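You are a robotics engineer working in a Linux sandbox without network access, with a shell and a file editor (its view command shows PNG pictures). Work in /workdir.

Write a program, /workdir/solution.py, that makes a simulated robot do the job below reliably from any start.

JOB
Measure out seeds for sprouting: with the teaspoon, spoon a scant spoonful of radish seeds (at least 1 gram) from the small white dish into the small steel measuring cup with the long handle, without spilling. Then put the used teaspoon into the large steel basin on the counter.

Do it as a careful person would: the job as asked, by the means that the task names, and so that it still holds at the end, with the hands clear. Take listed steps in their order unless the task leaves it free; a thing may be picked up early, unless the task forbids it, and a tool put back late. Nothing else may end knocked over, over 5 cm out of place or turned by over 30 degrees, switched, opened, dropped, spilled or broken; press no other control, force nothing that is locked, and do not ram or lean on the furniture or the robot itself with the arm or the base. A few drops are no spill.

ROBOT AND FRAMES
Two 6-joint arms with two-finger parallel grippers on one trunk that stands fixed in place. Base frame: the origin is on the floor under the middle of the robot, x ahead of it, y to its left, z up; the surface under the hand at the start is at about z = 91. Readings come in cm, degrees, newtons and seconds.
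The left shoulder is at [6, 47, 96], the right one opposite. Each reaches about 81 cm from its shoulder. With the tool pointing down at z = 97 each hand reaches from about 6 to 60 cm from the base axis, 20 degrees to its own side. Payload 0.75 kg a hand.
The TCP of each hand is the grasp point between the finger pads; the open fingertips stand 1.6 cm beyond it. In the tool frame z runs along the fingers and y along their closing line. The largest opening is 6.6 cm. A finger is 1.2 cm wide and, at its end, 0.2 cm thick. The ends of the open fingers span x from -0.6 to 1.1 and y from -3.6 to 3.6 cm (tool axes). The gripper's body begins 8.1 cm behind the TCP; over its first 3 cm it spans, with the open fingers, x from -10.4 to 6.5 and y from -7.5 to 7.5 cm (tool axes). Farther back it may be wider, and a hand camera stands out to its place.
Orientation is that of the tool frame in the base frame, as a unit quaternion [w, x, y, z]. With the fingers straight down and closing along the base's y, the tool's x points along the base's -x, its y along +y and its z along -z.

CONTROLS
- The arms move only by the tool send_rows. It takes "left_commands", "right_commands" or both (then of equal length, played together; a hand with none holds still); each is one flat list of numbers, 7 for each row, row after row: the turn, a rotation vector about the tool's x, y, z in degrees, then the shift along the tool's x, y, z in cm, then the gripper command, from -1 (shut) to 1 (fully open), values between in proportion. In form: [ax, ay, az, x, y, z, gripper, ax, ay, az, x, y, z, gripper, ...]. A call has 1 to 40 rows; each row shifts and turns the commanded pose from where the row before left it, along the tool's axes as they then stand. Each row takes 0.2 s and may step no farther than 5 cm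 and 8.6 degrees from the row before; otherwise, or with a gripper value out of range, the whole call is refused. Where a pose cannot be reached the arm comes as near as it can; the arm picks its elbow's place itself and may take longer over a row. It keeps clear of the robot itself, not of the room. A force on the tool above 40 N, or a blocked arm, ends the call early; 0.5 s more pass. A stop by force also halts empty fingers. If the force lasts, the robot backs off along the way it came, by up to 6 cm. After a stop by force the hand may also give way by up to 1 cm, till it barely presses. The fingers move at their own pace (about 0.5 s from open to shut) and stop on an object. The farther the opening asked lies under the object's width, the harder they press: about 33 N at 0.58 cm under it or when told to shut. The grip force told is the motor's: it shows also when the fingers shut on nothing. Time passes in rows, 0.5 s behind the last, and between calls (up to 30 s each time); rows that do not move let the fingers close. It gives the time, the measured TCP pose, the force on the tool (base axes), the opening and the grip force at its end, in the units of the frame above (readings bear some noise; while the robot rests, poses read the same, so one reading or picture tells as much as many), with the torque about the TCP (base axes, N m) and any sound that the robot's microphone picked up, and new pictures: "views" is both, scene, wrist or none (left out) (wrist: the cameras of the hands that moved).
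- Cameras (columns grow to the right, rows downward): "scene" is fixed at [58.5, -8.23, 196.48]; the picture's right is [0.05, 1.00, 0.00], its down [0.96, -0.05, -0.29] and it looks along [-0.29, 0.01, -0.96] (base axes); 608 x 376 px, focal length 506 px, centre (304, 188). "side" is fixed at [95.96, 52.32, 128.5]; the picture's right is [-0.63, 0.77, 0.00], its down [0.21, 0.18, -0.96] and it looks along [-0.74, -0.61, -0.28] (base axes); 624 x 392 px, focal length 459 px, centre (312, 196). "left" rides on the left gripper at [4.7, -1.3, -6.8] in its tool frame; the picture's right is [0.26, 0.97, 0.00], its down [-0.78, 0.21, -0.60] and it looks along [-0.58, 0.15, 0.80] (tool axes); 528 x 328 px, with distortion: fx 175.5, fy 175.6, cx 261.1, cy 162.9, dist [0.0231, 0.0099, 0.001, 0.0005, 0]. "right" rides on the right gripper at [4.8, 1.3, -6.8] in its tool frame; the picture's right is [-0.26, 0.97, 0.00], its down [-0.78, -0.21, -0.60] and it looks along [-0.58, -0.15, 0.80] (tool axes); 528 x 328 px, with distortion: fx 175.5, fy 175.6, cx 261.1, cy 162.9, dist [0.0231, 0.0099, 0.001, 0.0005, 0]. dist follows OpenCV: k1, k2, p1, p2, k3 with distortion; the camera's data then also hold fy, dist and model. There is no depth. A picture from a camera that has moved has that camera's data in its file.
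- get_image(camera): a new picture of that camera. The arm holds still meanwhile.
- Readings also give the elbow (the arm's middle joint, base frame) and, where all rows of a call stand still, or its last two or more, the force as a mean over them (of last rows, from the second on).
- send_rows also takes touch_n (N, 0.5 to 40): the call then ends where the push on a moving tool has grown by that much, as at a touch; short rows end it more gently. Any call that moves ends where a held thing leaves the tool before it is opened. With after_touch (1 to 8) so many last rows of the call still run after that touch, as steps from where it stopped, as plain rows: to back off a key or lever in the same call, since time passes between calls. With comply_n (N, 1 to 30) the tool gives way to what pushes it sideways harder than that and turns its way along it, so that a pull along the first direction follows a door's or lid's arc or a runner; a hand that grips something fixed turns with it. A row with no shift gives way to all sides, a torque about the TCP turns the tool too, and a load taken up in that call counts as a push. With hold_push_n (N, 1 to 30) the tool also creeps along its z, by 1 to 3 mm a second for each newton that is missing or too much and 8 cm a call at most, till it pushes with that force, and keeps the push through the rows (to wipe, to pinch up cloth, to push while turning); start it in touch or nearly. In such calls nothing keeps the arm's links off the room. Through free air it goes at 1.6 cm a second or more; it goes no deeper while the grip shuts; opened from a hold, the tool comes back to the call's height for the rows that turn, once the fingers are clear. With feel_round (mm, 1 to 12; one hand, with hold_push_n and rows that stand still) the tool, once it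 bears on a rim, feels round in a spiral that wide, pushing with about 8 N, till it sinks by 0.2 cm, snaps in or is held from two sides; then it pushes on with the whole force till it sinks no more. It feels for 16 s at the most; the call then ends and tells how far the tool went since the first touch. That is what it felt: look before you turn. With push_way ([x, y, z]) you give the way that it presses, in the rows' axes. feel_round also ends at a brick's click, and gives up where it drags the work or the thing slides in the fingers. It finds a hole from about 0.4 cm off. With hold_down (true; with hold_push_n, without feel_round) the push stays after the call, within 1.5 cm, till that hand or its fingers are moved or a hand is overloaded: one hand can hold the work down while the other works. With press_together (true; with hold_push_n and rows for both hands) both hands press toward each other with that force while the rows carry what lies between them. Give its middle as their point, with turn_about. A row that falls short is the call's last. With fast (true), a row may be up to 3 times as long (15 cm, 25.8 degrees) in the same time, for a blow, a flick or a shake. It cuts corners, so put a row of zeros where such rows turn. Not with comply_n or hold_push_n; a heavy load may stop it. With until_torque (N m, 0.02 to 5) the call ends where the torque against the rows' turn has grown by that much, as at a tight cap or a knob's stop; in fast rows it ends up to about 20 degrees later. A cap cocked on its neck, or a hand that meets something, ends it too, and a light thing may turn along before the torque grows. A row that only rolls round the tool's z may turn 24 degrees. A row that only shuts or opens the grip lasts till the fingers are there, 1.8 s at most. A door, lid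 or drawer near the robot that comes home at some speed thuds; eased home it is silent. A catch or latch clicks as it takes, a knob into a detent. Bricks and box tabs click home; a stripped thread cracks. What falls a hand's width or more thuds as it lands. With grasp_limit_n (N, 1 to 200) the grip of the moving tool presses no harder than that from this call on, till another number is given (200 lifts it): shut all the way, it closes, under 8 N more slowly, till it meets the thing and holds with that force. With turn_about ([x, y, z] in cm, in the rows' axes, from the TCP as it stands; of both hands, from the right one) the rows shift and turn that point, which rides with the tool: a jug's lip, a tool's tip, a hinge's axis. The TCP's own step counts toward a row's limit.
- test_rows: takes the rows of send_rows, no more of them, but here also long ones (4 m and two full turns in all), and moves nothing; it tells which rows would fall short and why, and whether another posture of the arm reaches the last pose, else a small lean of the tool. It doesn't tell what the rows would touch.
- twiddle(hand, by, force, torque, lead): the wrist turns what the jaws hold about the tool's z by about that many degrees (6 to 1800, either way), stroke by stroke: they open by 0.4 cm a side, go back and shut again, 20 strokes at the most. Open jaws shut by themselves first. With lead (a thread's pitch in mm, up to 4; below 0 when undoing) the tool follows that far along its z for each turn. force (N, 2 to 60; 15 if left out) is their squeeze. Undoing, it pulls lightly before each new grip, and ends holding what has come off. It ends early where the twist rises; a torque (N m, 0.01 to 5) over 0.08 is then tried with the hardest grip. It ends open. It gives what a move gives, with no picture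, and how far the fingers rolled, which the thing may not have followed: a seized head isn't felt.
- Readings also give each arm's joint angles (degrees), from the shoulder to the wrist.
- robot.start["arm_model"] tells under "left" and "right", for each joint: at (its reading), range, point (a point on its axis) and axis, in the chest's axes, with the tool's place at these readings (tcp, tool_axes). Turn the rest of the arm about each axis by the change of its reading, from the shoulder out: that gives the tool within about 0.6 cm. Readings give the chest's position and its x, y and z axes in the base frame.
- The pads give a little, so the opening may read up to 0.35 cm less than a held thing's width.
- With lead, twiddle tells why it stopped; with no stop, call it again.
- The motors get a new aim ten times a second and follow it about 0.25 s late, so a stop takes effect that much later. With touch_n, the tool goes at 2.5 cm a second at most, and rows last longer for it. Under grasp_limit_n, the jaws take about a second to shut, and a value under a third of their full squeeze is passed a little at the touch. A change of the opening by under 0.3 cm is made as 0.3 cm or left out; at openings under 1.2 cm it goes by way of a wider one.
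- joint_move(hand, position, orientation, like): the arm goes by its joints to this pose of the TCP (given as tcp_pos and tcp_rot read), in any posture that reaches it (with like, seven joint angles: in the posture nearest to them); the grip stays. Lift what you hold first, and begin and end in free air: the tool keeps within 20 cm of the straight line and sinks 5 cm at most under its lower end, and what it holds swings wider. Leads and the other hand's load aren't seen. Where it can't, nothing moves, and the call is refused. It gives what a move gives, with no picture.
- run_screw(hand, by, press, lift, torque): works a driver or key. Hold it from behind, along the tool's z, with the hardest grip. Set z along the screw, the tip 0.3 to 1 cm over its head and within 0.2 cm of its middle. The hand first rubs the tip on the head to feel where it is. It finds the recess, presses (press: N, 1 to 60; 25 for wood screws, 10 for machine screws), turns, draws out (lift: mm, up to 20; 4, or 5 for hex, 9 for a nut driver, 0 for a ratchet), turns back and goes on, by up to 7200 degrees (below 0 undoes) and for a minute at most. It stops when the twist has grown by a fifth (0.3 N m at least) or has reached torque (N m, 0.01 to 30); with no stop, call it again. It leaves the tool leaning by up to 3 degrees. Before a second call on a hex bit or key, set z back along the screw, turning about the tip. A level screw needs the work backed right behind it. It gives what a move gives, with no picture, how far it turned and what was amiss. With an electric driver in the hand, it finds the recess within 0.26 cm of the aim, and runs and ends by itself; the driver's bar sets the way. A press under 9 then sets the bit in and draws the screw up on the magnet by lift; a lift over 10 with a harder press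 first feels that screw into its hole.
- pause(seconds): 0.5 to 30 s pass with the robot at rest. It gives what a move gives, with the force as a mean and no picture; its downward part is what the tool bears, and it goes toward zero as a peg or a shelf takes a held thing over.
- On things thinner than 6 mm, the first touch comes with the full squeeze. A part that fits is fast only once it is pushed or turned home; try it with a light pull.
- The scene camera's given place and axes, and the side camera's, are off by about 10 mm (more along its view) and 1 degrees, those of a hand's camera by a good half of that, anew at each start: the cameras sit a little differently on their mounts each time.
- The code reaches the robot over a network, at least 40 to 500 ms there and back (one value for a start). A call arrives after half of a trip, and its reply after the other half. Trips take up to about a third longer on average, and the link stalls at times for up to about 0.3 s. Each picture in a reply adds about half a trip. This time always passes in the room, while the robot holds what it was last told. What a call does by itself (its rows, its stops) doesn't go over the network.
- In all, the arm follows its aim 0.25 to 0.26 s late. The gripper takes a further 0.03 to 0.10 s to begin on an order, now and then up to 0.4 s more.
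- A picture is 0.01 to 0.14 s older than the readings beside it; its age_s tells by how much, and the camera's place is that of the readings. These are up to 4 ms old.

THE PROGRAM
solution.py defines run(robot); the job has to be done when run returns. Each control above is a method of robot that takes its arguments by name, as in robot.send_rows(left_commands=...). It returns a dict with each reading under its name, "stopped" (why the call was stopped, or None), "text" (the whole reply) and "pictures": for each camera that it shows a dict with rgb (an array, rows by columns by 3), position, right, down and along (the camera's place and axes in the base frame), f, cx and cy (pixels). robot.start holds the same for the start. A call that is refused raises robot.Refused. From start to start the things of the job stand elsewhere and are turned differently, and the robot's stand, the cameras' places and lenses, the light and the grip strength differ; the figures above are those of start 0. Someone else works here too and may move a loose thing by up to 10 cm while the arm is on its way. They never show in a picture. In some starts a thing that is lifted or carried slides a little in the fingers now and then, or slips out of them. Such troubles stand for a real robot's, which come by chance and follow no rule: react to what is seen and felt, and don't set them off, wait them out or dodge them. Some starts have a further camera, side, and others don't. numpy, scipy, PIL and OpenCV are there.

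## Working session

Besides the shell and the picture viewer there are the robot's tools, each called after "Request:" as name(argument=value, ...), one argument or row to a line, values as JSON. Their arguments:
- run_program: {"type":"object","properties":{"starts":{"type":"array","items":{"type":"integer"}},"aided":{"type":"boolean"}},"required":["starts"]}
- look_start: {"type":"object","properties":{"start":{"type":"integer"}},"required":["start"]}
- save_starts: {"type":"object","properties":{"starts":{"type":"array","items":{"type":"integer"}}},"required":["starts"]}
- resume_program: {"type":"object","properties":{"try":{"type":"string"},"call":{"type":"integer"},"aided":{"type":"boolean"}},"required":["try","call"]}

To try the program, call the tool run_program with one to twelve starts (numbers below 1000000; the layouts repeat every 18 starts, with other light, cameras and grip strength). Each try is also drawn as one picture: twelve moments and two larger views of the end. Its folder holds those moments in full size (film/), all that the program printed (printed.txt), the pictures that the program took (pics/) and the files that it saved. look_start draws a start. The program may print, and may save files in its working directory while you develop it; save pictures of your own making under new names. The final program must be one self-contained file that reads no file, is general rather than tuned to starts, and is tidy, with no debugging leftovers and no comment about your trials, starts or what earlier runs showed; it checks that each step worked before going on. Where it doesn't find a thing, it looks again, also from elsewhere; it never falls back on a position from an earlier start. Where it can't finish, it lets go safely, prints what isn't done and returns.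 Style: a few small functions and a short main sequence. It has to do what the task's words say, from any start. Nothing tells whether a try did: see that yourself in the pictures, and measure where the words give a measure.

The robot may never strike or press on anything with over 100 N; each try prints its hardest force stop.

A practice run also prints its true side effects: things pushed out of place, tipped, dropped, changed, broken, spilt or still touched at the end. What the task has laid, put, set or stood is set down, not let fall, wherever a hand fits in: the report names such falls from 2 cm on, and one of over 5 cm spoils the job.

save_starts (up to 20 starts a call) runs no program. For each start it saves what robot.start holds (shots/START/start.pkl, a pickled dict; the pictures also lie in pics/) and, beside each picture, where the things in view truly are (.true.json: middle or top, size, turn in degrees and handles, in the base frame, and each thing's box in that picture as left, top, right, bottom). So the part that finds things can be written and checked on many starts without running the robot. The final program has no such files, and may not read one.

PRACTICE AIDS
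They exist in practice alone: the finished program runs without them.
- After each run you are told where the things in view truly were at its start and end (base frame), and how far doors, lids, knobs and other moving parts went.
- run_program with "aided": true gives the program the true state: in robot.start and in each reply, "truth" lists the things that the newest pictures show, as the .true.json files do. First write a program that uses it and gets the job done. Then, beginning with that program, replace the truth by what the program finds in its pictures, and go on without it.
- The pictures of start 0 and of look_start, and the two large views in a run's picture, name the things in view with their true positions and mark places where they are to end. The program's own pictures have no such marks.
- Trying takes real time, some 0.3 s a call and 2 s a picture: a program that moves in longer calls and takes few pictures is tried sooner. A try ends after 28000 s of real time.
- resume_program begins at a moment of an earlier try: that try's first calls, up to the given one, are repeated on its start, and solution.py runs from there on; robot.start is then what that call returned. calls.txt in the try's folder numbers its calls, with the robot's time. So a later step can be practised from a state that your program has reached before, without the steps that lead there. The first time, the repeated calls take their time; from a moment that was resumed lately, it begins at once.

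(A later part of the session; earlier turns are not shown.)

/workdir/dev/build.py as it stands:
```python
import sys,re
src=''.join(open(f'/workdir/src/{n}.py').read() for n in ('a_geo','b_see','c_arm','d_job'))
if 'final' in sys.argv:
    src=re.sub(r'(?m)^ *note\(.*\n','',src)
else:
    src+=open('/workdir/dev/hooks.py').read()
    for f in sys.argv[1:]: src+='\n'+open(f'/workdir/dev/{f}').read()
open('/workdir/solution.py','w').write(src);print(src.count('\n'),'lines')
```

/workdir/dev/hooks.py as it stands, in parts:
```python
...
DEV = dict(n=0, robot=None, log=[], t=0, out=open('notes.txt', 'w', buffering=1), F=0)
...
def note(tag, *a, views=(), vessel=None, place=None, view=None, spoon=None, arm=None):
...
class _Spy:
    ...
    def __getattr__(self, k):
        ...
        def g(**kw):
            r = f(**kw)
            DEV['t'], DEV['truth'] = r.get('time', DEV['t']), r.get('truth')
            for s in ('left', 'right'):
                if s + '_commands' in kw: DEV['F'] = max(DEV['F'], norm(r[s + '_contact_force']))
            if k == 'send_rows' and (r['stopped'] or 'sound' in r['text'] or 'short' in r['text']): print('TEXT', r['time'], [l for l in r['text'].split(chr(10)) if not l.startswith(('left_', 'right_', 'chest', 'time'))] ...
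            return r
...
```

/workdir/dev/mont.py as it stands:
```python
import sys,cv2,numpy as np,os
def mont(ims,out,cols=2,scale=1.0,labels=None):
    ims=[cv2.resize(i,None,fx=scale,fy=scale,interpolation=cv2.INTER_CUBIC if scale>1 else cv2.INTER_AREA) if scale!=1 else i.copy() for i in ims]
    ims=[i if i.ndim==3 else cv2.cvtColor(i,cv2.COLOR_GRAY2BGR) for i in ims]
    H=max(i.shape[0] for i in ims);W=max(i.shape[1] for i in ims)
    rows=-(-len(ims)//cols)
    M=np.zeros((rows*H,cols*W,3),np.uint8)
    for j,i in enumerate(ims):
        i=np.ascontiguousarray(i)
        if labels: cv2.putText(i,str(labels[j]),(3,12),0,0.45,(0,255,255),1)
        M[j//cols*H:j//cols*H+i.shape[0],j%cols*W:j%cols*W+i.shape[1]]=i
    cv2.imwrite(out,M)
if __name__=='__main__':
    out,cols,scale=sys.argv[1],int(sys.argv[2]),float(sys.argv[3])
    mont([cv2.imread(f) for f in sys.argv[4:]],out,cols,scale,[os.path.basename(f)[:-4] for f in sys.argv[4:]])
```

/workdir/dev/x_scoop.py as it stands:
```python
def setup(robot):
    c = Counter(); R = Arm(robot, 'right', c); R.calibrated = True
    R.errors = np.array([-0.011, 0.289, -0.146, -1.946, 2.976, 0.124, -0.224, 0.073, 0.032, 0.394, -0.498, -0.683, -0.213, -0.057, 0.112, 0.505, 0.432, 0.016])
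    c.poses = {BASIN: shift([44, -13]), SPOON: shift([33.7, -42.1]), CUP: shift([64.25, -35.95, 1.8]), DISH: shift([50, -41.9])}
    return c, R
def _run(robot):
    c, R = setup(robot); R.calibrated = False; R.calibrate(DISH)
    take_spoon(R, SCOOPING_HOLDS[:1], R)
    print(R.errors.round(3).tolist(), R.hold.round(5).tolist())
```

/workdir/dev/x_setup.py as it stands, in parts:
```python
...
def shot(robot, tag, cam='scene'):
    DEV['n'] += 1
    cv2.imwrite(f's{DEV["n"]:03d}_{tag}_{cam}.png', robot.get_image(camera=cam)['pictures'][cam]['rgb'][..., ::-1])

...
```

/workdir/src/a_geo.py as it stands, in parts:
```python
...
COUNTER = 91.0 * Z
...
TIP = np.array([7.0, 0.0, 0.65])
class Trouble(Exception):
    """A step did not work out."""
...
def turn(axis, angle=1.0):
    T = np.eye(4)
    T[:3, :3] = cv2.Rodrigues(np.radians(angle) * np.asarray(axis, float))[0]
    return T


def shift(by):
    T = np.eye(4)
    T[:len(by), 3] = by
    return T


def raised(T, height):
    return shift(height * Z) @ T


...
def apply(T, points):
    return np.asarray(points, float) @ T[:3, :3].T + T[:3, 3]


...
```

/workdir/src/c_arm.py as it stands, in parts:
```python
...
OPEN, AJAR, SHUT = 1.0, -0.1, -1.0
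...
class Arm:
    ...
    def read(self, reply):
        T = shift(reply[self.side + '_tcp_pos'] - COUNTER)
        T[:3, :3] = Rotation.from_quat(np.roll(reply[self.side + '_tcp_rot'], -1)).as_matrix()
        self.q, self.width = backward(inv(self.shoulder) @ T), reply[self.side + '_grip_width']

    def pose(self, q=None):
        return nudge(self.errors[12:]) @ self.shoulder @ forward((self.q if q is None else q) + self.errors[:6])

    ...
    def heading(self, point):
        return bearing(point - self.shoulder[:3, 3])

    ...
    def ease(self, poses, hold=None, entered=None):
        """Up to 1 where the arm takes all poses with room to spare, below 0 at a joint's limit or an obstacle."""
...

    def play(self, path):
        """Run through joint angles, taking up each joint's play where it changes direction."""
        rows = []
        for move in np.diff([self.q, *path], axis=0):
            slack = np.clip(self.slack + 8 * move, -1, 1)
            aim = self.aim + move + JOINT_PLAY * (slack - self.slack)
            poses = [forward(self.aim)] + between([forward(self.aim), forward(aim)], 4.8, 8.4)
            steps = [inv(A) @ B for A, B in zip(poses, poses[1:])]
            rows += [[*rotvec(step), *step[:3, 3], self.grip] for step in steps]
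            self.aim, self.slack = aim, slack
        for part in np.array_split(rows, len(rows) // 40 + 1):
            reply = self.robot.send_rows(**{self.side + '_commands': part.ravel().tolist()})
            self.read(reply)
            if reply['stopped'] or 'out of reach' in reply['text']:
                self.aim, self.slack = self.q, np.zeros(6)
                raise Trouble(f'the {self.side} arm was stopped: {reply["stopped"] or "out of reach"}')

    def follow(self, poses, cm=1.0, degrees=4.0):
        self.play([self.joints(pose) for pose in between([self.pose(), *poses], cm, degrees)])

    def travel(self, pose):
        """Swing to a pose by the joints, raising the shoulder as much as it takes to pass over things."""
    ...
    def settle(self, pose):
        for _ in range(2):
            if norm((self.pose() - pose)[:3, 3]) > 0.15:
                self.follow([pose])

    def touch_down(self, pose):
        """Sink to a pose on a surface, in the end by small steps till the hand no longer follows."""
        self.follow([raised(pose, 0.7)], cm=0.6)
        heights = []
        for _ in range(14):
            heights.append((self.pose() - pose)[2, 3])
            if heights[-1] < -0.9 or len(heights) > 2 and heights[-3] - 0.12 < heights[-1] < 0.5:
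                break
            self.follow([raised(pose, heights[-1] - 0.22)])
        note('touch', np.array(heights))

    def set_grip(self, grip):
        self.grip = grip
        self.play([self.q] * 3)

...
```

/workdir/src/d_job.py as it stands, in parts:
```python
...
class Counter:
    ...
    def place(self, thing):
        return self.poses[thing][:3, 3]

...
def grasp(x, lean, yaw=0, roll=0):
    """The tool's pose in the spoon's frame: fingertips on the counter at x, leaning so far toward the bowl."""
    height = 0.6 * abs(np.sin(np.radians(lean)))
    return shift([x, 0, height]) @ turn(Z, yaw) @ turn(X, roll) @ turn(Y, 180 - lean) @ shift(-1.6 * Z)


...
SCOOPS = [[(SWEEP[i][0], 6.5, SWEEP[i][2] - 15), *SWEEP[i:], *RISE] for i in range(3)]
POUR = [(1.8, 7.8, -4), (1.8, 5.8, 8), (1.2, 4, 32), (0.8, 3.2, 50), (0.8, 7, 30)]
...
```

Request:
resume_program(
  try="017_start1",
  call=155,
  aided=true,
)

```text
start 1: the program ran to its end; ended at 355 s after 31 calls; force stops 1, the hardest at 40 N; side effects: radish dish was pushed out of place; measuring cup was pushed out of place; picture: runs/018_start1/film.png
truly, at the start (base frame, cm): teaspoon middle [26.5, 8.9, 91.7], turned -79.0 degrees; radish seed dish middle [45.4, 9.6, 93.3], turned 13.0 degrees; measuring cup middle [52.2, 33.0, 93.6], turned 0.0 degrees; basin top [44.0, -13.0, 91.4], turned -90.0 degrees; kitchen scale tare button middle [56.8, -42.1, 92.9], slid to -0.0 (shut 0.0, open 0.2); steel basin middle [44.0, -13.0, 95.4], turned -90.0 degrees; kitchen scale middle [65.0, -36.0, 91.9], turned -86.0 degrees
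truly, at the end (base frame, cm): teaspoon middle [33.7, -42.0, 91.7], turned 1.0 degrees; radish seed dish middle [50.0, -41.9, 93.3], turned -2.0 degrees; measuring cup middle [68.6, -36.1, 95.4], turned -2.0 degrees; basin top [44.0, -13.0, 91.4], turned -90.0 degrees; steel basin middle [44.0, -13.0, 95.4], turned -90.0 degrees; kitchen scale middle [65.0, -36.0, 91.9], turned -86.0 degrees; rag middle [66.8, 38.2, 91.5], its own corners [[52.5, 45.9, 91.1], [62.4, 24.5, 91.1], [77.5, 28.9, 92.4], [58.6, 43.1, 91.4]], 61% lying open
truly, parts that move: kitchen scale tare button slides from 0 (shut) to 2 (open) mm: -0 at the start, -0 to -0 on the way, -0 at the end; seed cupboard drawer slides from 0 (shut) to 475 (open) mm: 0 at the start, 0 to 0 on the way, 0 at the end; right crockery cupboard door turns from 0 (shut) to 108 (open) degrees: 0 at the start, 0 to 0 on the way, 0 at the end; dial turns from 0 (shut) to 355 (open) degrees: 0 at the start, 0 to 0 on the way, 0 at the end
rip
    self.play([self.q] * 3)
    ~~~~~~~~~^^^^^^^^^^^^^^
  File "solution.py", line 362, in play
    raise Trouble(f'the {self.side} arm was stopped: {reply["stopped"] or "out of reach"}')
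<run_path>.Trouble: the right arm was stopped: stopped in row 1 (right hand): the force on the tool passed its limit at 40 N (the readings are from after the stop); the commanded pose is now the measured one
```

```bash
cd /workdir && cut -c1-200 runs/018_start1/notes.txt; tail -3 runs/018_start1/calls.txt
```

```text
1 339.5 calibrate right 10 32.62 [ 0.17  0.4  -0.14 -2.1   3.08  0.78  0.32  0.11  0.09  0.41 -0.07 -1.22 -0.16  0.17  0.22  0.78  0.37  0.17] F30
2 339.5 ease grasp the teaspoon 0.42 F0
3 344.1 spoon 0.77 [ 33.5 -42. ] 0.18 F15
4 350.5 hover 0.6 [ 0.14 -0.13] -0.23 F12
5 354.0 touch [0.42 0.41 0.39] F22
TEXT 354.8 ["right joints allow a turn about the tool's z of: [120.0, -220.0]", 'stops so far: 1, the hardest at 40 N', 'stopped in row 1 (right hand): the force on the tool passed its limit at 40 N (
Traceback (most recent call last):
  File "solution.py", line 740, in run
    try: _run(_Spy(robot))
         ~~~~^^^^^^^^^^^^^
  File "solution.py", line 791, in _run
    take_spoon(R, SCOOPING_HOLDS[:1], R)
    ~~~~~~~~~~^^^^^^^^^^^^^^^^^^^^^^^^^^
  File "solution.py", line 594, in take_spoon
    pick(arm, holds)
    ~~~~^^^^^^^^^^^^
  File "solution.py", line 583, in pick
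    pick_up(arm, easiest(holds, lambda hold: ease_of_grasp(arm, poses[SPOON], hold), 'grasp the teaspoon'))
    ~~~~~~~^^^^^^^^^^^^^^^^^^^^^^^^^^^^^^^^^^^^^^^^^^^^^^^^^^^^^^^^^^^^^^^^^^^^^^^^^^^^^^^^^^^^^^^^^^^^^^^^
  File "solution.py", line 550, in pick_up
    arm.set_grip(SHUT)
    ~~~~~~~~~~~~^^^^^^
  File "solution.py", line 395, in set_grip
    self.play([self.q] * 3)
    ~~~~~~~~~^^^^^^^^^^^^^^
  File "solution.py", line 362, in play
    raise Trouble(f'the {self.side} arm was stopped: {reply["stopped"] or "out of reach"}')
<run_path>.Trouble: the right arm was stopped: stopped in row 1 (right hand): the force on the tool passed its limit at 40 N (the readings are from after the stop); the commanded pose is now the measu
184 353.2 s send_rows
185 354.0 s send_rows
186 354.8 s send_rows
```

```bash
cd /workdir && cat > dev/x_touch.py <<'E'
def _run(robot):
    c, R = setup(robot); R.grip = AJAR
    for (x, y), lean in (((30, -34), 40), ((29, -15), 40), ((28, 3), 0), ((30, 12), 40)):
        G = shift([x, y]) @ turn(Z, R.heading(np.array([x, y, 0]))) @ grasp(0, lean)
        if R.ease([G]) < 0: G = shift([x-3, y]) @ turn(Z, 30) @ grasp(0, lean)
        if R.ease([G]) < 0: print('skip'); continue
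        R.travel(raised(G, 3.5)); R.settle(raised(G, 3.5)); R.follow([raised(G, 1.2)], cm=.6)
        out = []
        for i in range(12):
            h = (R.pose() - G)[2, 3]; R.follow([raised(G, h - 0.17)]); F = robot.pause(seconds=0.5)['right_contact_force']
            out.append(f'{(R.pose() - G)[2, 3]:.2f}/{F[2]:.0f}')
            if F[2] > 22: break
        print(x, y, *out)
        for tn in (3, 6):
            R.follow([raised(G, 3.5)]); R.follow([raised(G, 1.2)], cm=.6)
            d = R.pose()[:3, :3].T @ (-0.1 * Z)
            r = robot.send_rows(right_commands=[0, 0, 0, *d.tolist(), R.grip] * 20, touch_n=tn); R.read(r); R.aim, R.slack = R.q, np.zeros(6)
            print('  ', tn, (R.pose() - G)[:3, 3], r['right_contact_force'], r['stopped'] if x == 28 else (r['stopped'] or '')[:18])
        R.follow([raised(G, 3.5)])
E
python3 dev/build.py x_setup.py x_scoop.py x_touch.py
```

```text
812 lines
```

Request:
resume_program(
  try="017_start1",
  call=155,
)

```text
start 1: the program ran to its end; ended at 466 s after 138 calls; force stops 0; side effects: radish dish was pushed out of place; measuring cup was pushed out of place; picture: runs/019_start1/film.png
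truly, at the start (base frame, cm): teaspoon middle [26.5, 8.9, 91.7], turned -79.0 degrees; radish seed dish middle [45.4, 9.6, 93.3], turned 13.0 degrees; measuring cup middle [52.2, 33.0, 93.6], turned 0.0 degrees; basin top [44.0, -13.0, 91.4], turned -90.0 degrees; kitchen scale tare button middle [56.8, -42.1, 92.9], slid to -0.0 (shut 0.0, open 0.2); steel basin middle [44.0, -13.0, 95.4], turned -90.0 degrees; kitchen scale middle [65.0, -36.0, 91.9], turned -86.0 degrees
truly, at the end (base frame, cm): radish seed dish middle [50.0, -41.9, 93.3], turned -2.0 degrees; measuring cup middle [68.6, -36.1, 95.4], turned -2.0 degrees; basin top [44.0, -13.0, 91.4], turned -90.0 degrees; steel basin middle [44.0, -13.0, 95.4], turned -90.0 degrees; mesh lid middle [70.0, 5.0, 91.9], turned -90.0 degrees; rag middle [66.8, 38.2, 91.5], its own corners [[52.5, 45.9, 91.1], [62.4, 24.5, 91.1], [77.5, 28.9, 92.4], [58.6, 43.1, 91.4]], 61% lying open
truly, parts that move: kitchen scale tare button slides from 0 (shut) to 2 (open) mm: -0 at the start, -0 to -0 on the way, -0 at the end; dial turns from 0 (shut) to 355 (open) degrees: 0 at the start, 0 to 0 on the way, 0 at the end
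30 -34 0.81/9 0.53/10 0.42/10 0.42/13 0.40/8 0.41/12 0.41/14 0.39/15 0.38/11 0.39/20 0.37/16 0.38/26
   3 [-0.07 -0.1   0.44] [2.8, -0.2, -1.3] stopped in row 7 (
   6 [-0.16  0.07  0.44] [1.5, -1.4, -5.5] stopped in row 7 (
29 -15 0.80/2 0.61/5 0.51/5 0.35/10 0.33/12 0.33/6 0.33/6 0.32/17 0.31/15 0.32/15 0.34/19 0.33/18
   3 [-0.09  0.    0.35] [2.8, 1.0, -1.1] stopped in row 9 (
   6 [-0.14 -0.03  0.36] [-0.4, 0.1, 1.2] stopped in row 11 
28 3 1.01/-2 1.00/2 0.96/2 0.72/1 0.34/5 0.25/3 0.12/3 0.11/10 0.07/7 0.06/8 0.07/15 0.04/2
   3 [-0.09 -0.23  0.37] [-5.4, -13.1, -2.9] stopped in row 12 (right hand): the force on the tool changed by as much as was asked; the commanded pose now lies on the row's line, as far along as the tool got
   6 [ 0.1  -0.02  0.08] [2.6, 3.9, 1.3] stopped in row 13 (right hand): the force on the tool changed by as much as was asked; the commanded pose now lies on the row's line, as far along as the tool got
30 12 0.99/1 0.95/5 0.71/4 0.57/6 0.40/3 0.39/-1 0.30/6 0.28/10 0.27/10 0.27/8 0.27/7 0.27/10
   3 [ 0.14 -0.33  1.04] [-0.2, -3.7, -1.1] stopped in row 3 (
   6 [-0.18  0.12  0.29] [-1.4, -3.8, -2.3] stopped in row 18
```

```bash
cd /workdir && python3 - <<'E'
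a=open('src/c_arm.py').read()
i,j=a.index('        """Sink to a pose'),a.index('    def set_grip')
a=a[:i]+'''        """Sink toward a pose on a surface till the hand feels it; a second, firmer touch rules out mere friction."""
        self.follow([raised(pose, 1)], cm=0.6)
        for force in (6, 10):
            self.follow([raised(pose, -0.9)], cm=0.1, touch_n=force)
            note('touch', (self.pose() - pose)[:3, 3])

'''+a[j:]
a=a.replace("def play(self, path):","def play(self, path, **options):").replace("part.ravel().tolist()})","part.ravel().tolist()}, **options)")
a=a.replace("""                raise Trouble(f'the {self.side} arm was stopped""","""                if 'touch_n' in options:
                    return
                raise Trouble(f'the {self.side} arm was stopped""")
a=a.replace("degrees=4.0):","degrees=4.0, **options):").replace("cm, degrees)])","cm, degrees)], **options)")
open('src/c_arm.py','w').write(a)
a=open('src/d_job.py').read()
a=a.replace("height = 0.6 * abs(","height = 0.9 * abs(")
open('src/d_job.py','w').write(a)
a=open('dev/hooks.py').read()
a=a.replace("if k == 'send_rows' and (r['stopped'] or","if k == 'send_rows' and (r['stopped'] and 'was asked' not in r['stopped'] or").replace("('left_', 'right_', 'chest', 'time')","('left', 'right', 'chest', 'time')")
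open('dev/hooks.py','w').write(a)
E
python3 dev/build.py x_setup.py x_scoop.py
```

```text
790 lines
```

Request:
resume_program(
  try="017_start1",
  call=155,
  aided=true,
)

```text
start 1: the program ran to its end; ended at 358 s after 34 calls; force stops 0; side effects: radish dish was pushed out of place; measuring cup was pushed out of place; teaspoon is still touched; picture: runs/020_start1/film.png
truly, at the start (base frame, cm): teaspoon middle [26.5, 8.9, 91.7], turned -79.0 degrees; radish seed dish middle [45.4, 9.6, 93.3], turned 13.0 degrees; measuring cup middle [52.2, 33.0, 93.6], turned 0.0 degrees; basin top [44.0, -13.0, 91.4], turned -90.0 degrees; kitchen scale tare button middle [56.8, -42.1, 92.9], slid to -0.0 (shut 0.0, open 0.2); steel basin middle [44.0, -13.0, 95.4], turned -90.0 degrees; kitchen scale middle [65.0, -36.0, 91.9], turned -86.0 degrees
truly, at the end (base frame, cm): teaspoon middle [33.5, -42.1, 95.2], turned 2.0 degrees; radish seed dish middle [50.0, -41.9, 93.3], turned -2.0 degrees; measuring cup middle [68.6, -36.1, 95.4], turned -2.0 degrees; basin top [44.0, -13.0, 91.4], turned -90.0 degrees; steel basin middle [44.0, -13.0, 95.4], turned -90.0 degrees; kitchen scale middle [65.0, -36.0, 91.9], turned -86.0 degrees; rag middle [66.8, 38.2, 91.5], its own corners [[52.5, 45.9, 91.1], [62.4, 24.5, 91.1], [77.5, 28.9, 92.4], [58.6, 43.1, 91.4]], 61% lying open
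truly, parts that move: kitchen scale tare button slides from 0 (shut) to 2 (open) mm: -0 at the start, -0 to -0 on the way, -0 at the end; dial turns from 0 (shut) to 355 (open) degrees: 0 at the start, 0 to 0 on the way, 0 at the end; seed cupboard drawer slides from 0 (shut) to 475 (open) mm: 0 at the start, 0 to 0 on the way, 0 at the end
[0.179, 0.375, -0.128, -2.113, 3.057, 1.225, 0.316, 0.257, 0.227, 0.366, -0.073, -1.222, -0.111, 0.212, 0.221, 0.77, 0.367, 0.236] [[-0.77282, 0.0, 0.63462, -4.52767], [0.0, 1.0, 0.0, 0.0], [-0.63462, 0.0, -0.77282, 2.08993], [0.0, 0.0, 0.0, 1.0]]
```

```bash
cd /workdir && cut -c1-200 runs/020_start1/notes.txt; tail -3 runs/020_start1/calls.txt
```

```text
1 339.4 calibrate right 10 33.11 [ 0.18  0.37 -0.13 -2.11  3.06  1.22  0.32  0.26  0.23  0.37 -0.07 -1.22 -0.11  0.21  0.22  0.77  0.37  0.24] F30
2 339.4 ease grasp the teaspoon 0.45 F0
3 343.9 spoon 0.77 [ 33.48 -41.98] -0.33 F18
4 350.1 hover 0.6 [ 0.38 -0.05] 1.5 F12
5 354.1 touch [ 0.01 -0.12  0.29] F12
6 355.5 touch [-0.   -0.12  0.27] F1
7 356.9 grasped 0.8 [ 0.   -0.11  0.29] [-0.31  0.61  0.09] F1
8 358.3 lifted 0.8 TRUE [33.5, -42.1, 95.2] 2.0 0 EST [ 33.34 -42.09  95.13] 0 0 F12
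187 356.9 s get_image
188 358.3 s send_rows
189 358.4 s get_image
```

```bash
cd /workdir && cat > dev/x_s2.py <<'E'
def ready(robot):
    c, R = setup(robot); R.grip = SHUT
    R.errors = np.array([0.179, 0.375, -0.128, -2.113, 3.057, 1.225, 0.316, 0.257, 0.227, 0.366, -0.073, -1.222, -0.111, 0.212, 0.221, 0.77, 0.367, 0.236])
    R.hold = np.array([[-0.77282, 0.0, 0.63462, -4.52767], [0.0, 1.0, 0.0, 0.0], [-0.63462, 0.0, -0.77282, 2.08993], [0.0, 0.0, 0.0, 1.0]])
    return c, R
def P(c, vessel, yaw, stroke):
    return [shift(c.place(vessel)) @ turn(Z, yaw) @ shift([s[0], s[3] if len(s) > 3 else 0, s[1]]) @ turn(Y, s[2]) @ turn(X, s[4] if len(s) > 4 else 0) @ shift(-TIP) for s in stroke]
def tip(R, tag):
    t = {t['name']: t for t in R.robot.get_image(camera='right')['truth']}['teaspoon']; S = R.pose() @ inv(R.hold)
    print(tag, 'true low', round(t['foot_top_z'][0] - 91, 2), 'tilt', t['tilt'], 'err', np.array(t['centre']) - COUNTER - apply(S, [0, 0, .7]), 'est tip', apply(S, TIP) - R.counter.place(DISH), round(np.degrees(np.arccos(S[2, 2])), 1), file=DEV['out'])
def scoop(R, yaw, stroke, look=True):
    c = R.counter
    path = P(c, DISH, yaw, stroke) @ R.hold
    R.travel(path[0]); R.settle(path[0])
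    for p in path[1:]: R.follow([p], cm=0.4, degrees=2); tip(R, 's')
    pour = P(c, CUP, 11, POUR) @ R.hold
    R.follow([raised(path[-1], 2), pour[0]], cm=0.7, degrees=3); R.follow(pour[1:], cm=0.5, degrees=3)
    if look:
        R.travel(shift([56, -39, 19]) @ turn(Z, 10) @ turn(Y, 165) @ turn(Z, 60)); shot(R.robot, 'w', 'right')
def _run(robot):
    c, R = ready(robot)
    for yaw in (7, 60, -45): scoop(R, yaw, SCOOPS[0])
    R.travel(shift([50, -42, 15]) @ turn(Y, 180)); shot(robot, 'd', 'right')
E
python3 dev/build.py x_setup.py x_scoop.py x_s2.py
```

```text
814 lines
```

Request:
resume_program(
  try="020_start1",
  call=188,
  aided=true,
)

```text
start 1: the program ran to its end; ended at 471 s after 82 calls; force stops 0; side effects: radish dish was pushed out of place; measuring cup was pushed out of place; teaspoon is still touched; picture: runs/021_start1/film.png
truly, at the start (base frame, cm): teaspoon middle [26.5, 8.9, 91.7], turned -79.0 degrees; radish seed dish middle [45.4, 9.6, 93.3], turned 13.0 degrees; measuring cup middle [52.2, 33.0, 93.6], turned 0.0 degrees; basin top [44.0, -13.0, 91.4], turned -90.0 degrees; kitchen scale tare button middle [56.8, -42.1, 92.9], slid to -0.0 (shut 0.0, open 0.2); steel basin middle [44.0, -13.0, 95.4], turned -90.0 degrees; kitchen scale middle [65.0, -36.0, 91.9], turned -86.0 degrees
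truly, at the end (base frame, cm): teaspoon middle [52.8, -41.9, 102.5], turned 1.0 degrees; radish seed dish middle [50.0, -42.1, 93.3], turned 1.0 degrees; measuring cup middle [66.2, -36.4, 95.4], turned -1.0 degrees; basin top [44.0, -13.0, 91.4], turned -90.0 degrees; kitchen scale middle [65.0, -36.0, 91.9], turned -86.0 degrees; steel basin middle [44.0, -13.0, 95.4], turned -90.0 degrees; dial middle [82.5, -45.0, 95.8], turned to 0.0 degrees (shut 0.0, open 355.0); kitchen timer middle [82.5, -45.0, 92.7], turned -105.0 degrees; lentil dish middle [83.0, -27.0, 93.3], turned -90.0 degrees; rag middle [66.8, 38.2, 91.5], its own corners [[52.5, 45.9, 91.1], [62.4, 24.5, 91.1], [77.5, 28.9, 92.4], [58.6, 43.1, 91.4]], 61% lying open
truly, parts that move: kitchen scale tare button slides from 0 (shut) to 2 (open) mm: -0 at the start, -0 to -0 on the way, -0 at the end; dial turns from 0 (shut) to 355 (open) degrees: 0 at the start, 0 to 0 on the way, 0 at the end
```

```bash
cd /workdir && cut -c1-200 runs/021_start1/notes.txt | head -20;  python3 dev/mont.py pics/m.png 2 1.6 runs/021_start1/s0*right.png
```

```text
s true low 0.2 tilt 53 err [0.28 0.07 0.06] est tip [-0.81 -0.13  0.57] 53.8
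s true low 0.3 tilt 42 err [0.44 0.05 0.18] est tip [-0.19  0.29  0.22] 46.4
s true low 0.7 tilt 35 err [0.45 0.08 0.23] est tip [ 0.92 -0.01  0.53] 39.0
s true low 0.7 tilt 30 err [0.39 0.07 0.37] est tip [1.94 0.22 0.47] 34.0
s true low 0.2 tilt 29 err [0.2  0.05 0.1 ] est tip [3.39 0.38 0.56] 30.0
s true low 0.2 tilt 26 err [ 0.13  0.03 -0.21] est tip [3.77 0.44 1.38] 22.6
s true low 1.6 tilt 16 err [ 0.14  0.01 -0.33] est tip [3.77 0.7  3.17] 10.8
s true low 3.0 tilt 6 err [ 0.13 -0.03 -0.29] est tip [3.52 0.38 4.65] 0.1
s true low 4.4 tilt 2 err [ 0.2  -0.03 -0.23] est tip [3.23 0.52 6.  ] 4.3
s true low 6.3 tilt 1 err [ 0.13 -0.02 -0.3 ] est tip [ 2.61 -0.    7.98] 4.3
s true low 1.4 tilt 46 err [0.35 0.63 0.44] est tip [-0.02 -0.76  0.77] 54.0
s true low 0.8 tilt 39 err [0.31 0.52 0.47] est tip [-0.16  0.15  0.12] 46.4
s true low 1.2 tilt 31 err [0.25 0.53 0.6 ] est tip [0.52 0.91 0.38] 38.7
s true low 1.5 tilt 26 err [0.27 0.47 0.71] est tip [0.92 1.86 0.58] 33.6
s true low 1.4 tilt 23 err [0.24 0.39 0.71] est tip [1.78 2.93 0.52] 30.2
s true low 1.7 tilt 18 err [0.1  0.24 0.4 ] est tip [1.77 3.5  1.41] 22.1
s true low 3.2 tilt 7 err [0.11 0.13 0.39] est tip [1.78 3.54 3.09] 10.5
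s true low 3.9 tilt 3 err [0.02 0.16 0.53] est tip [1.81 3.34 4.55] 0.3
s true low 4.4 tilt 7 err [0.08 0.14 0.43] est tip [1.41 2.91 5.91] 4.0
s true low 6.2 tilt 7 err [-0.01  0.06  0.49] est tip [1.29 2.09 7.89] 4.4
```

View /workdir/pics/m.png

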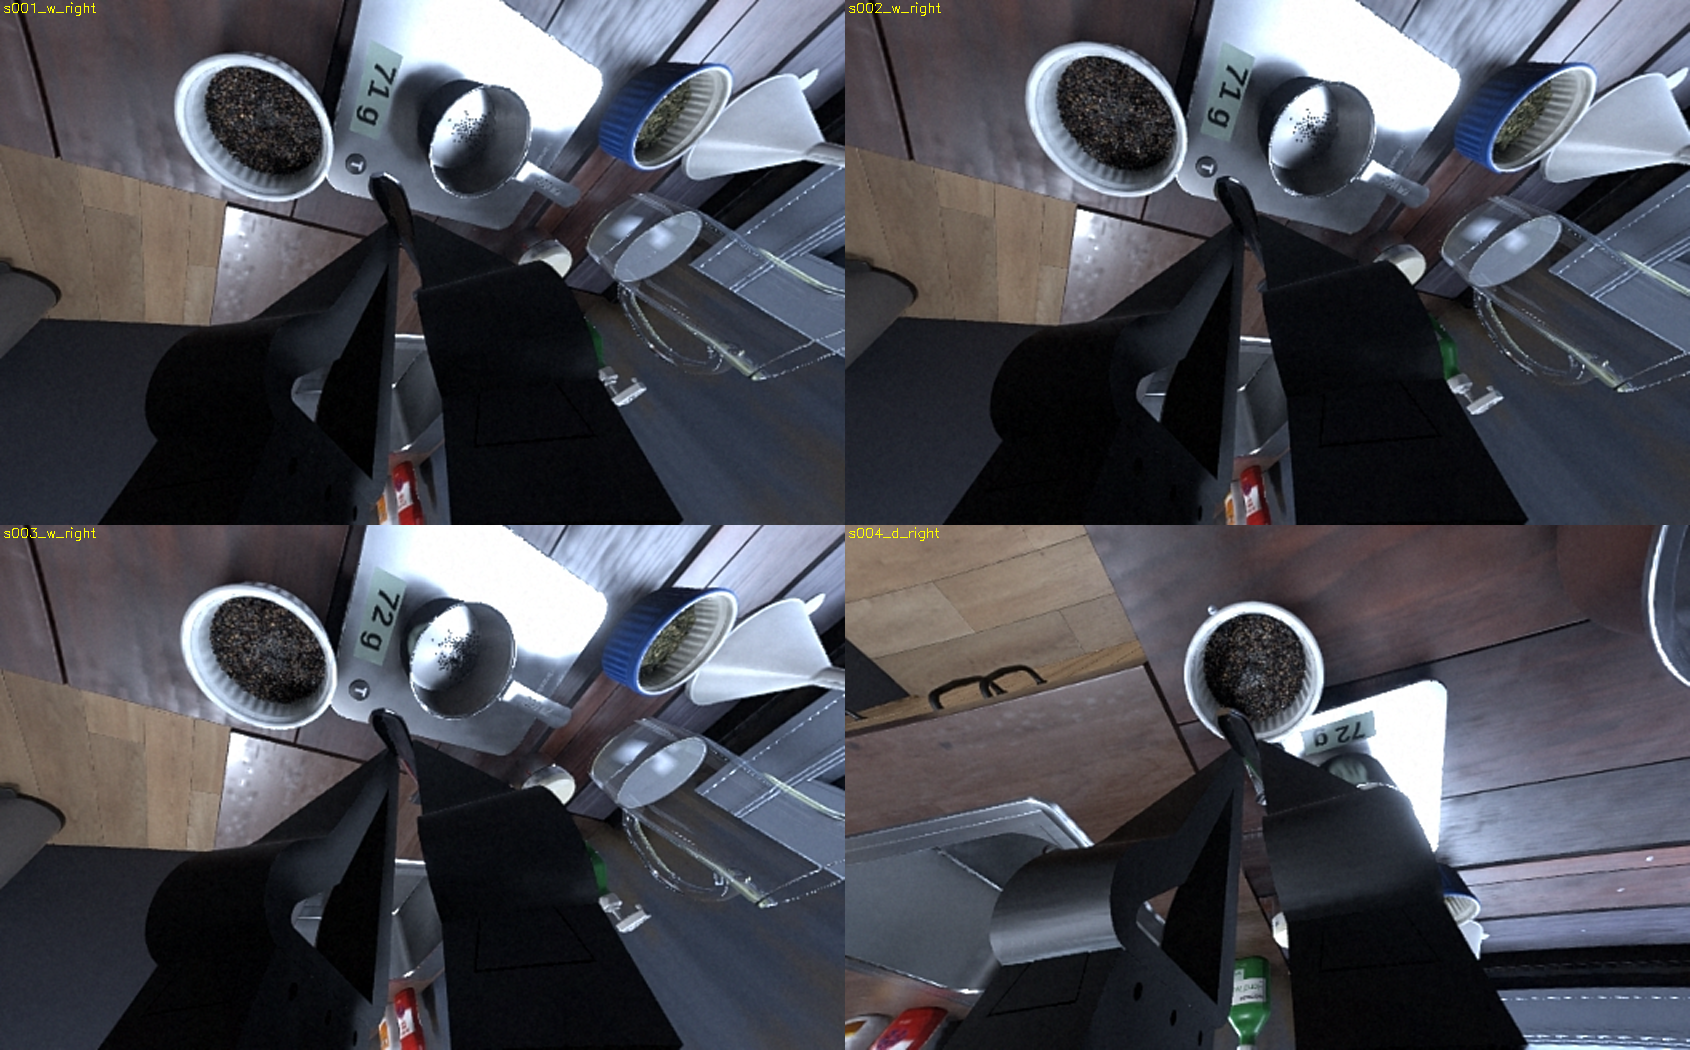

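```bash
cd /workdir && ls && ls dev src runs && cat src/a_geo.py src/b_see.py
```

```text
dev
lay.py
pics
runs
shots
solution.py
src
start0
tr.py
zoom.py
dev:
004_start0_ba.pkl
004_start12_ba.pkl
004_start9_ba.pkl
an2.py
ba.py
base.py
build.py
cam.py
e1.py
e2.py
e3.py
e4.py
e5.py
e6.py
e7.py
fit.py
fit2.py
g7.py
geo.py
head.py
hooks.py
kin.py
lag.py
lib1.py
load.py
mont.py
t_edge.py
t_fk.py
t_plan.py
t_rim.py
t_scene.py
v_2nd.py
v_cup.py
v_dish.py
v_maps.py
x_peek.py
x_re.py
x_s2.py
x_scoop.py
x_setup.py
x_touch.py

runs:
002_start0
003_start0
004_start0
004_start12
004_start9
005_start0
006_start0
007_start0
008_start0
009_start6
012_start0
012_start1
012_start2
013_start1
014_start1
015_start1
016_start1
017_start1
018_start1
019_start1
020_start1
021_start1

src:
a_geo.py
b_see.py
c_arm.py
d_job.py
"""Spoon radish seeds from the white dish into the measuring cup, then put the spoon in the basin.

Lengths are cm, angles degrees. Places are in the base frame, lowered so that the counter is z = 0.
The spoon's frame lies on the counter under its middle when it rests, with x toward its bowl.
"""
from collections import namedtuple
from itertools import product

import cv2
import numpy as np
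from numpy.linalg import inv, norm
from scipy.ndimage import gaussian_filter1d, map_coordinates
from scipy.optimize import least_squares, minimize
from scipy.spatial.transform import Rotation

X, Y, Z = np.eye(3)
COUNTER = 91.0 * Z

# A look weighs the ways in which a thing stands out from the red wood: greyer, lighter, lighter or darker.
Thing = namedtuple('Thing', 'name radius height look least_score')
BASIN = Thing('basin', 13.15, 8.7, (0.7, 1, 0), 0.3)
DISH = Thing('seed dish', 4.47, 4.6, (0, 1, 0), 0.55)
CUP = Thing('measuring cup', 4.0, 5.2, (1, 0, 0.7), 0.55)
SPOON = Thing('teaspoon', 7, 0.8, (1, 0, 2), 0.5)
THINGS = (BASIN, DISH, CUP, SPOON)
MIDDLE_OF_WORK, BACK_OF_WORK = np.array([45.0, 8.0, 0.0]), 72
HOVER = 3.5
ON_COUNTER = np.array([0, 0, 4, 0.4, 0.4, 0])

# Stations along the spoon's handle: x, half width, height.
HANDLE = np.array([[-7, 0.2, 0.15], [-6.5, 0.45, 0.18], [-5.8, 0.53, 0.26], [-4.5, 0.46, 0.45],
                   [-2, 0.31, 0.9], [0, 0.22, 1.25], [1, 0.2, 1.2], [1.9, 0.22, 0.9]])
TIP = np.array([7.0, 0.0, 0.65])


class Trouble(Exception):
    """A step did not work out."""


# ---------------------------------------------------------------- geometry

def turn(axis, angle=1.0):
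    T = np.eye(4)
    T[:3, :3] = cv2.Rodrigues(np.radians(angle) * np.asarray(axis, float))[0]
    return T


def shift(by):
    T = np.eye(4)
    T[:len(by), 3] = by
    return T


def raised(T, height):
    return shift(height * Z) @ T


def nudge(v):
    return shift(v[3:]) @ turn(v[:3])


def apply(T, points):
    return np.asarray(points, float) @ T[:3, :3].T + T[:3, 3]


def rotvec(T):
    return Rotation.from_matrix(T[:3, :3]).as_rotvec(degrees=True)


def bearing(v):
    return np.degrees(np.arctan2(v[1], v[0]))


def circle(n):
    a = np.arange(n) * 2 * np.pi / n
    return np.c_[np.cos(a), np.sin(a), np.zeros(n)]


def between(poses, cm, degrees):
    """Small steps along straight lines through the poses, the first left out."""
    steps = []
    for A, B in zip(poses, poses[1:]):
        way, twist = (B - A)[:3, 3], rotvec(inv(A) @ B)
        n = int(max(norm(way) / cm, norm(twist) / degrees)) + 1
        steps += [shift(way * k / n) @ A @ turn(twist, k / n) for k in range(1, n + 1)]
    return steps


def spoon_outline(grow):
    """Points so far outside the spoon's edge, left and right by turns, from the tip to the handle's end."""
    bowl = circle(48)[1:22:2] * [2.55 + grow, 1.7 + grow, 0] + [4.45, 0, 0.78]
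    bowl[:, 2] -= 0.05 * (bowl[:, 0] - 4.45)
    x = np.linspace(1.2, -6.5, 14)
    half, z = np.interp(x, *HANDLE[:, [0, 1]].T), np.interp(x, *HANDLE[:, [0, 2]].T)
    left = np.vstack([bowl, np.c_[x, np.maximum(half + grow, 0), z], [-7 - grow, 0.1, 0.15]])
    return np.hstack([left, left * [1, -1, 1]]).reshape(-1, 3)


def finger_points(width, side):
    """Points on one finger, in the tool's frame."""
    sections = [(1.6, -0.6, 0.6, 0.2), (0, -1, 1.3, 0.9), (-2, -1.7, 2.3, 1.7), (-4.3, -2.4, 3.3, 2.3),
                (-6.5, -2.2, 2.2, 2.0)]
    return np.array([[x, side * (width / 2 + y), z] for z, low, high, thick in sections
                     for x in (low, high) for y in (0, thick)])


def hand_points(width):
    """Points on the fingers (but for their tips), their rail, both cameras and the wrist, in the tool's frame."""
    boxes = [((-2.2, 0, 2.5), np.linspace(-7.5, 7.5, 9), (-7.9, -10.3)), ((3.7, 6.5), (-2.7, 0), (-7.3, -9.2)),
             ((-11, -8.5, -6), (-2.2, 2.2), (-10.4, -14.5)), ((-3.5, 2.5), (-2.5, 2.5), (-13, -17, -22))]
    return np.vstack([finger_points(width, side)[8:] for side in (1, -1)] + [list(product(*b)) for b in boxes])




def easiest(options, ease, purpose):
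    """The first option that is fully at ease, else the easiest."""
    best, choice = 0, None
    for option in options:
        if (value := ease(option)) > best:
            best, choice = value, option
        if best >= 1:
            break
    if choice is None:
        raise Trouble(f'no way to {purpose}')
    note('ease', purpose, best)
    return choice


HAND_POINTS, SPOON_POINTS = hand_points(3.5), spoon_outline(0)[::3]
FINGERTIPS = np.vstack([finger_points(3.5, side)[:8] for side in (1, -1)])

# ---------------------------------------------------------------- seeing

def camera_pose(picture):
    T = shift(np.array(picture['position']) - COUNTER)
    T[:3, :3] = Rotation.from_matrix(np.array([picture[k] for k in ('right', 'down', 'along')]).T).as_matrix()
    return T


class View:
    """A picture that can be read at points in space: how grey, how light and how yellow it is there."""

    def __init__(self, picture):
        self.place = camera_pose(picture)
        self.focal = np.array([picture['f'], picture.get('fy', picture['f'])])
        self.centre = np.array([picture['cx'], picture['cy']])
        self.lens = picture.get('dist', np.zeros(5))
        red, green, blue = cv2.split(cv2.GaussianBlur(np.asarray(picture['rgb'], np.float32), (0, 0), 0.6))
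        self.maps = np.array([12 * (green - red) / (green + red + 20), 1.5 * np.log((green + blue) / 2 + 40),
                              12 * (green - blue) / (green + blue + 20)])

    def pixels(self, points):
        p = apply(inv(self.place), points)
        x, y = np.moveaxis(p[..., :2] / np.maximum(p[..., 2:], 0.3 * norm(p[..., :2], axis=-1, keepdims=True)), -1, 0)
        k1, k2, p1, p2, k3 = self.lens
        r = x * x + y * y
        gain = 1 + r * (k1 + r * (k2 + r * k3)) + 2 * (p1 * y + p2 * x)
        return np.stack([x * gain + p2 * r, y * gain + p1 * r], -1) * self.focal + self.centre

    def rays(self, points):
        """The directions, in the camera's own frame, in which these points are seen."""
        return apply(inv(self.place), points)

    def hide(self, points):
        """Leave out the part of the picture that these points enclose."""
        mask = np.zeros(self.maps.shape[1:], np.uint8)
        cv2.fillConvexPoly(mask, cv2.convexHull(self.pixels(points).astype(np.int32)), 1)
        self.maps[:, cv2.dilate(mask, np.ones((5, 5))) > 0] = np.nan

    def read(self, points):
        uv = self.pixels(points)
        return np.array([map_coordinates(m, [uv[..., 1], uv[..., 0]], order=1, cval=np.nan) for m in self.maps])


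def contrast(inner, outer, thing):
    grey, light = inner[:2] - outer[:2]
    return np.nan_to_num(np.tanh(thing.look[0] * grey + thing.look[1] * light + thing.look[2] * abs(light)))


def grid(near, steps, step):
    ticks = np.arange(-steps, steps + 1) * step
    return near + ticks[:, None, None] * X + ticks[None, :, None] * Y


def outlines(thing):
    """For each turn and size that a thing may show: points just inside its edge, and their partners outside."""
    if thing is SPOON:
        pairs = np.array([spoon_outline(-0.4), spoon_outline(0.45)])
        return [(yaw, apply(turn(Z, yaw), pairs)) for yaw in range(0, 360, 5)]
    rings = [(thing.radius - 0.3, thing.radius + 0.45)] + [(thing.radius - 0.3, 1.5)] * (thing is DISH)
    pairs = np.hstack([np.multiply.outer(ring, circle(48)) for ring in rings])
    return [(0, pairs * size) for size in (0.96, 0.98, 1, 1.02, 1.04)]


def match(view, thing, near, reach, allowed=lambda places: 1):
    """Slide a thing's outline over the counter; give the best score and pose. Ragged surroundings count against it."""
    step = 0.2
    steps, pad = round(reach / step), round(thing.radius / step) + 6
    places, plane = grid(near, steps, step), view.read(grid(near + thing.height * Z, steps + pad, step))
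    plane[1] = np.minimum(plane[1], np.nanmedian(view.maps[1]) + 1.2)
    weight, n, best = allowed(places), len(places), (0, shift(near))
    for yaw, pairs in outlines(thing):
        inner, outer = [[plane[:, i:i + n, j:j + n] for i, j, _ in np.rint(points / step).astype(int) + pad]
                        for points in pairs]
        score = sum(contrast(a, b, thing) for a, b in zip(inner, outer))
        score -= 0.5 * sum(abs(contrast(a, b, thing)) for a, b in zip(outer, outer[1:]))
        score *= weight / len(inner)
        if score.max() > best[0]:
            best = score.max(), shift(places.reshape(-1, 3)[score.argmax()]) @ turn(Z, yaw)
    return best


def trace_rim(view, vessel, near):
    """A vessel's place and the camera's rays to its rim's outer edge, or None if too little of it shows."""
    place = match(view, vessel, near, 4)[1][:3, 3]
    top, ways, radii = place + vessel.height * Z, circle(120), vessel.radius + np.linspace(-0.9, 0.9, 91)
    if vessel is DISH:
        ways = ways[ways @ (view.place[:3, 3] - top) < vessel.radius]
    profiles = gaussian_filter1d(view.read(top + ways[:, None] * radii[:, None]), 2)
    steps = contrast(0.3 * profiles[..., :-10], 0.3 * profiles[..., 10:], vessel)
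    sharp = (steps.max(1) > 0.1) & np.isfinite(profiles[0]).all(1)
    points = top + ways[sharp] * radii[steps[sharp].argmax(1) + 5, None]
    if len(points) < 30:
        return None
    fit = least_squares(lambda c: norm(points[:, :2] - c[:2], axis=1) - c[2], [*place[:2], vessel.radius],
                        loss='cauchy', f_scale=0.08)
    points = points[abs(fit.fun) < 0.05 + 0.02 * vessel.radius]
    if len(points) < 30 or abs(fit.x[2] / vessel.radius - 1) > 0.12:
        return None
    return np.r_[fit.x[:2], 0], view.rays(points)


def rim_misfit(camera, rays, vessel, place):
    """By how much a camera's rays miss a vessel's rim, in units of their scatter, with gross misses toned down."""
    ways, eye = rays @ camera[:3, :3].T, camera[:3, 3] - place
    hits = eye + ways * (vessel.height - eye[2]) / ways[:, 2:]
    return 0.6 * np.arcsinh((norm(hits[:, :2], axis=1) / vessel.radius - 1) / 0.018)


def handle_bearing(view, cup):
    ways = circle(72)[:, None]
    along, across = cup + CUP.height * Z + ways * np.linspace(5, 12, 15)[:, None], 1.6 * np.cross(Z, ways)
    score = sum(contrast(view.read(along), view.read(along + side * across), CUP) for side in (1, -1))
    return 5 * score.mean(1).argmax()


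def front_edge(view, inside):
    """How near to the robot the counter goes on, to the left of a point on it; no nearer, if its edge doesn't show."""
    strip = inside - np.arange(0, 18, 0.25)[:, None, None] * X + np.arange(0, 25, 0.4)[:, None] * Y
    _, light, yellow = abs(np.median(np.nan_to_num(view.read(strip) - view.read(strip + 1.5 * X), nan=9), axis=2))
    return strip[np.argmax(light + yellow / 2 > 0.26), 0, 0]


def fit_spoon(view, guess, freedom):
    """Score and pose of the spoon after fitting its outline, within about so many degrees and cm of the guess."""
    free = np.diag(freedom)[np.nonzero(freedom)]
    v = np.zeros(len(free))
    for grow in (0.3, 0.13):
        outline = np.array([spoon_outline(-grow), spoon_outline(grow)])

        def cost(v):
            seen = view.read(apply(guess @ nudge(v @ free), outline))
            return 0.005 * v @ v - contrast(seen[:, 0], seen[:, 1], SPOON).mean()

        fit = minimize(cost, v, method='Nelder-Mead', tol=0.005,
                       options={'initial_simplex': v + 0.5 * np.eye(len(v) + 1, len(v))})
        v = fit.x
    return -fit.fun, guess @ nudge(v @ free)
```

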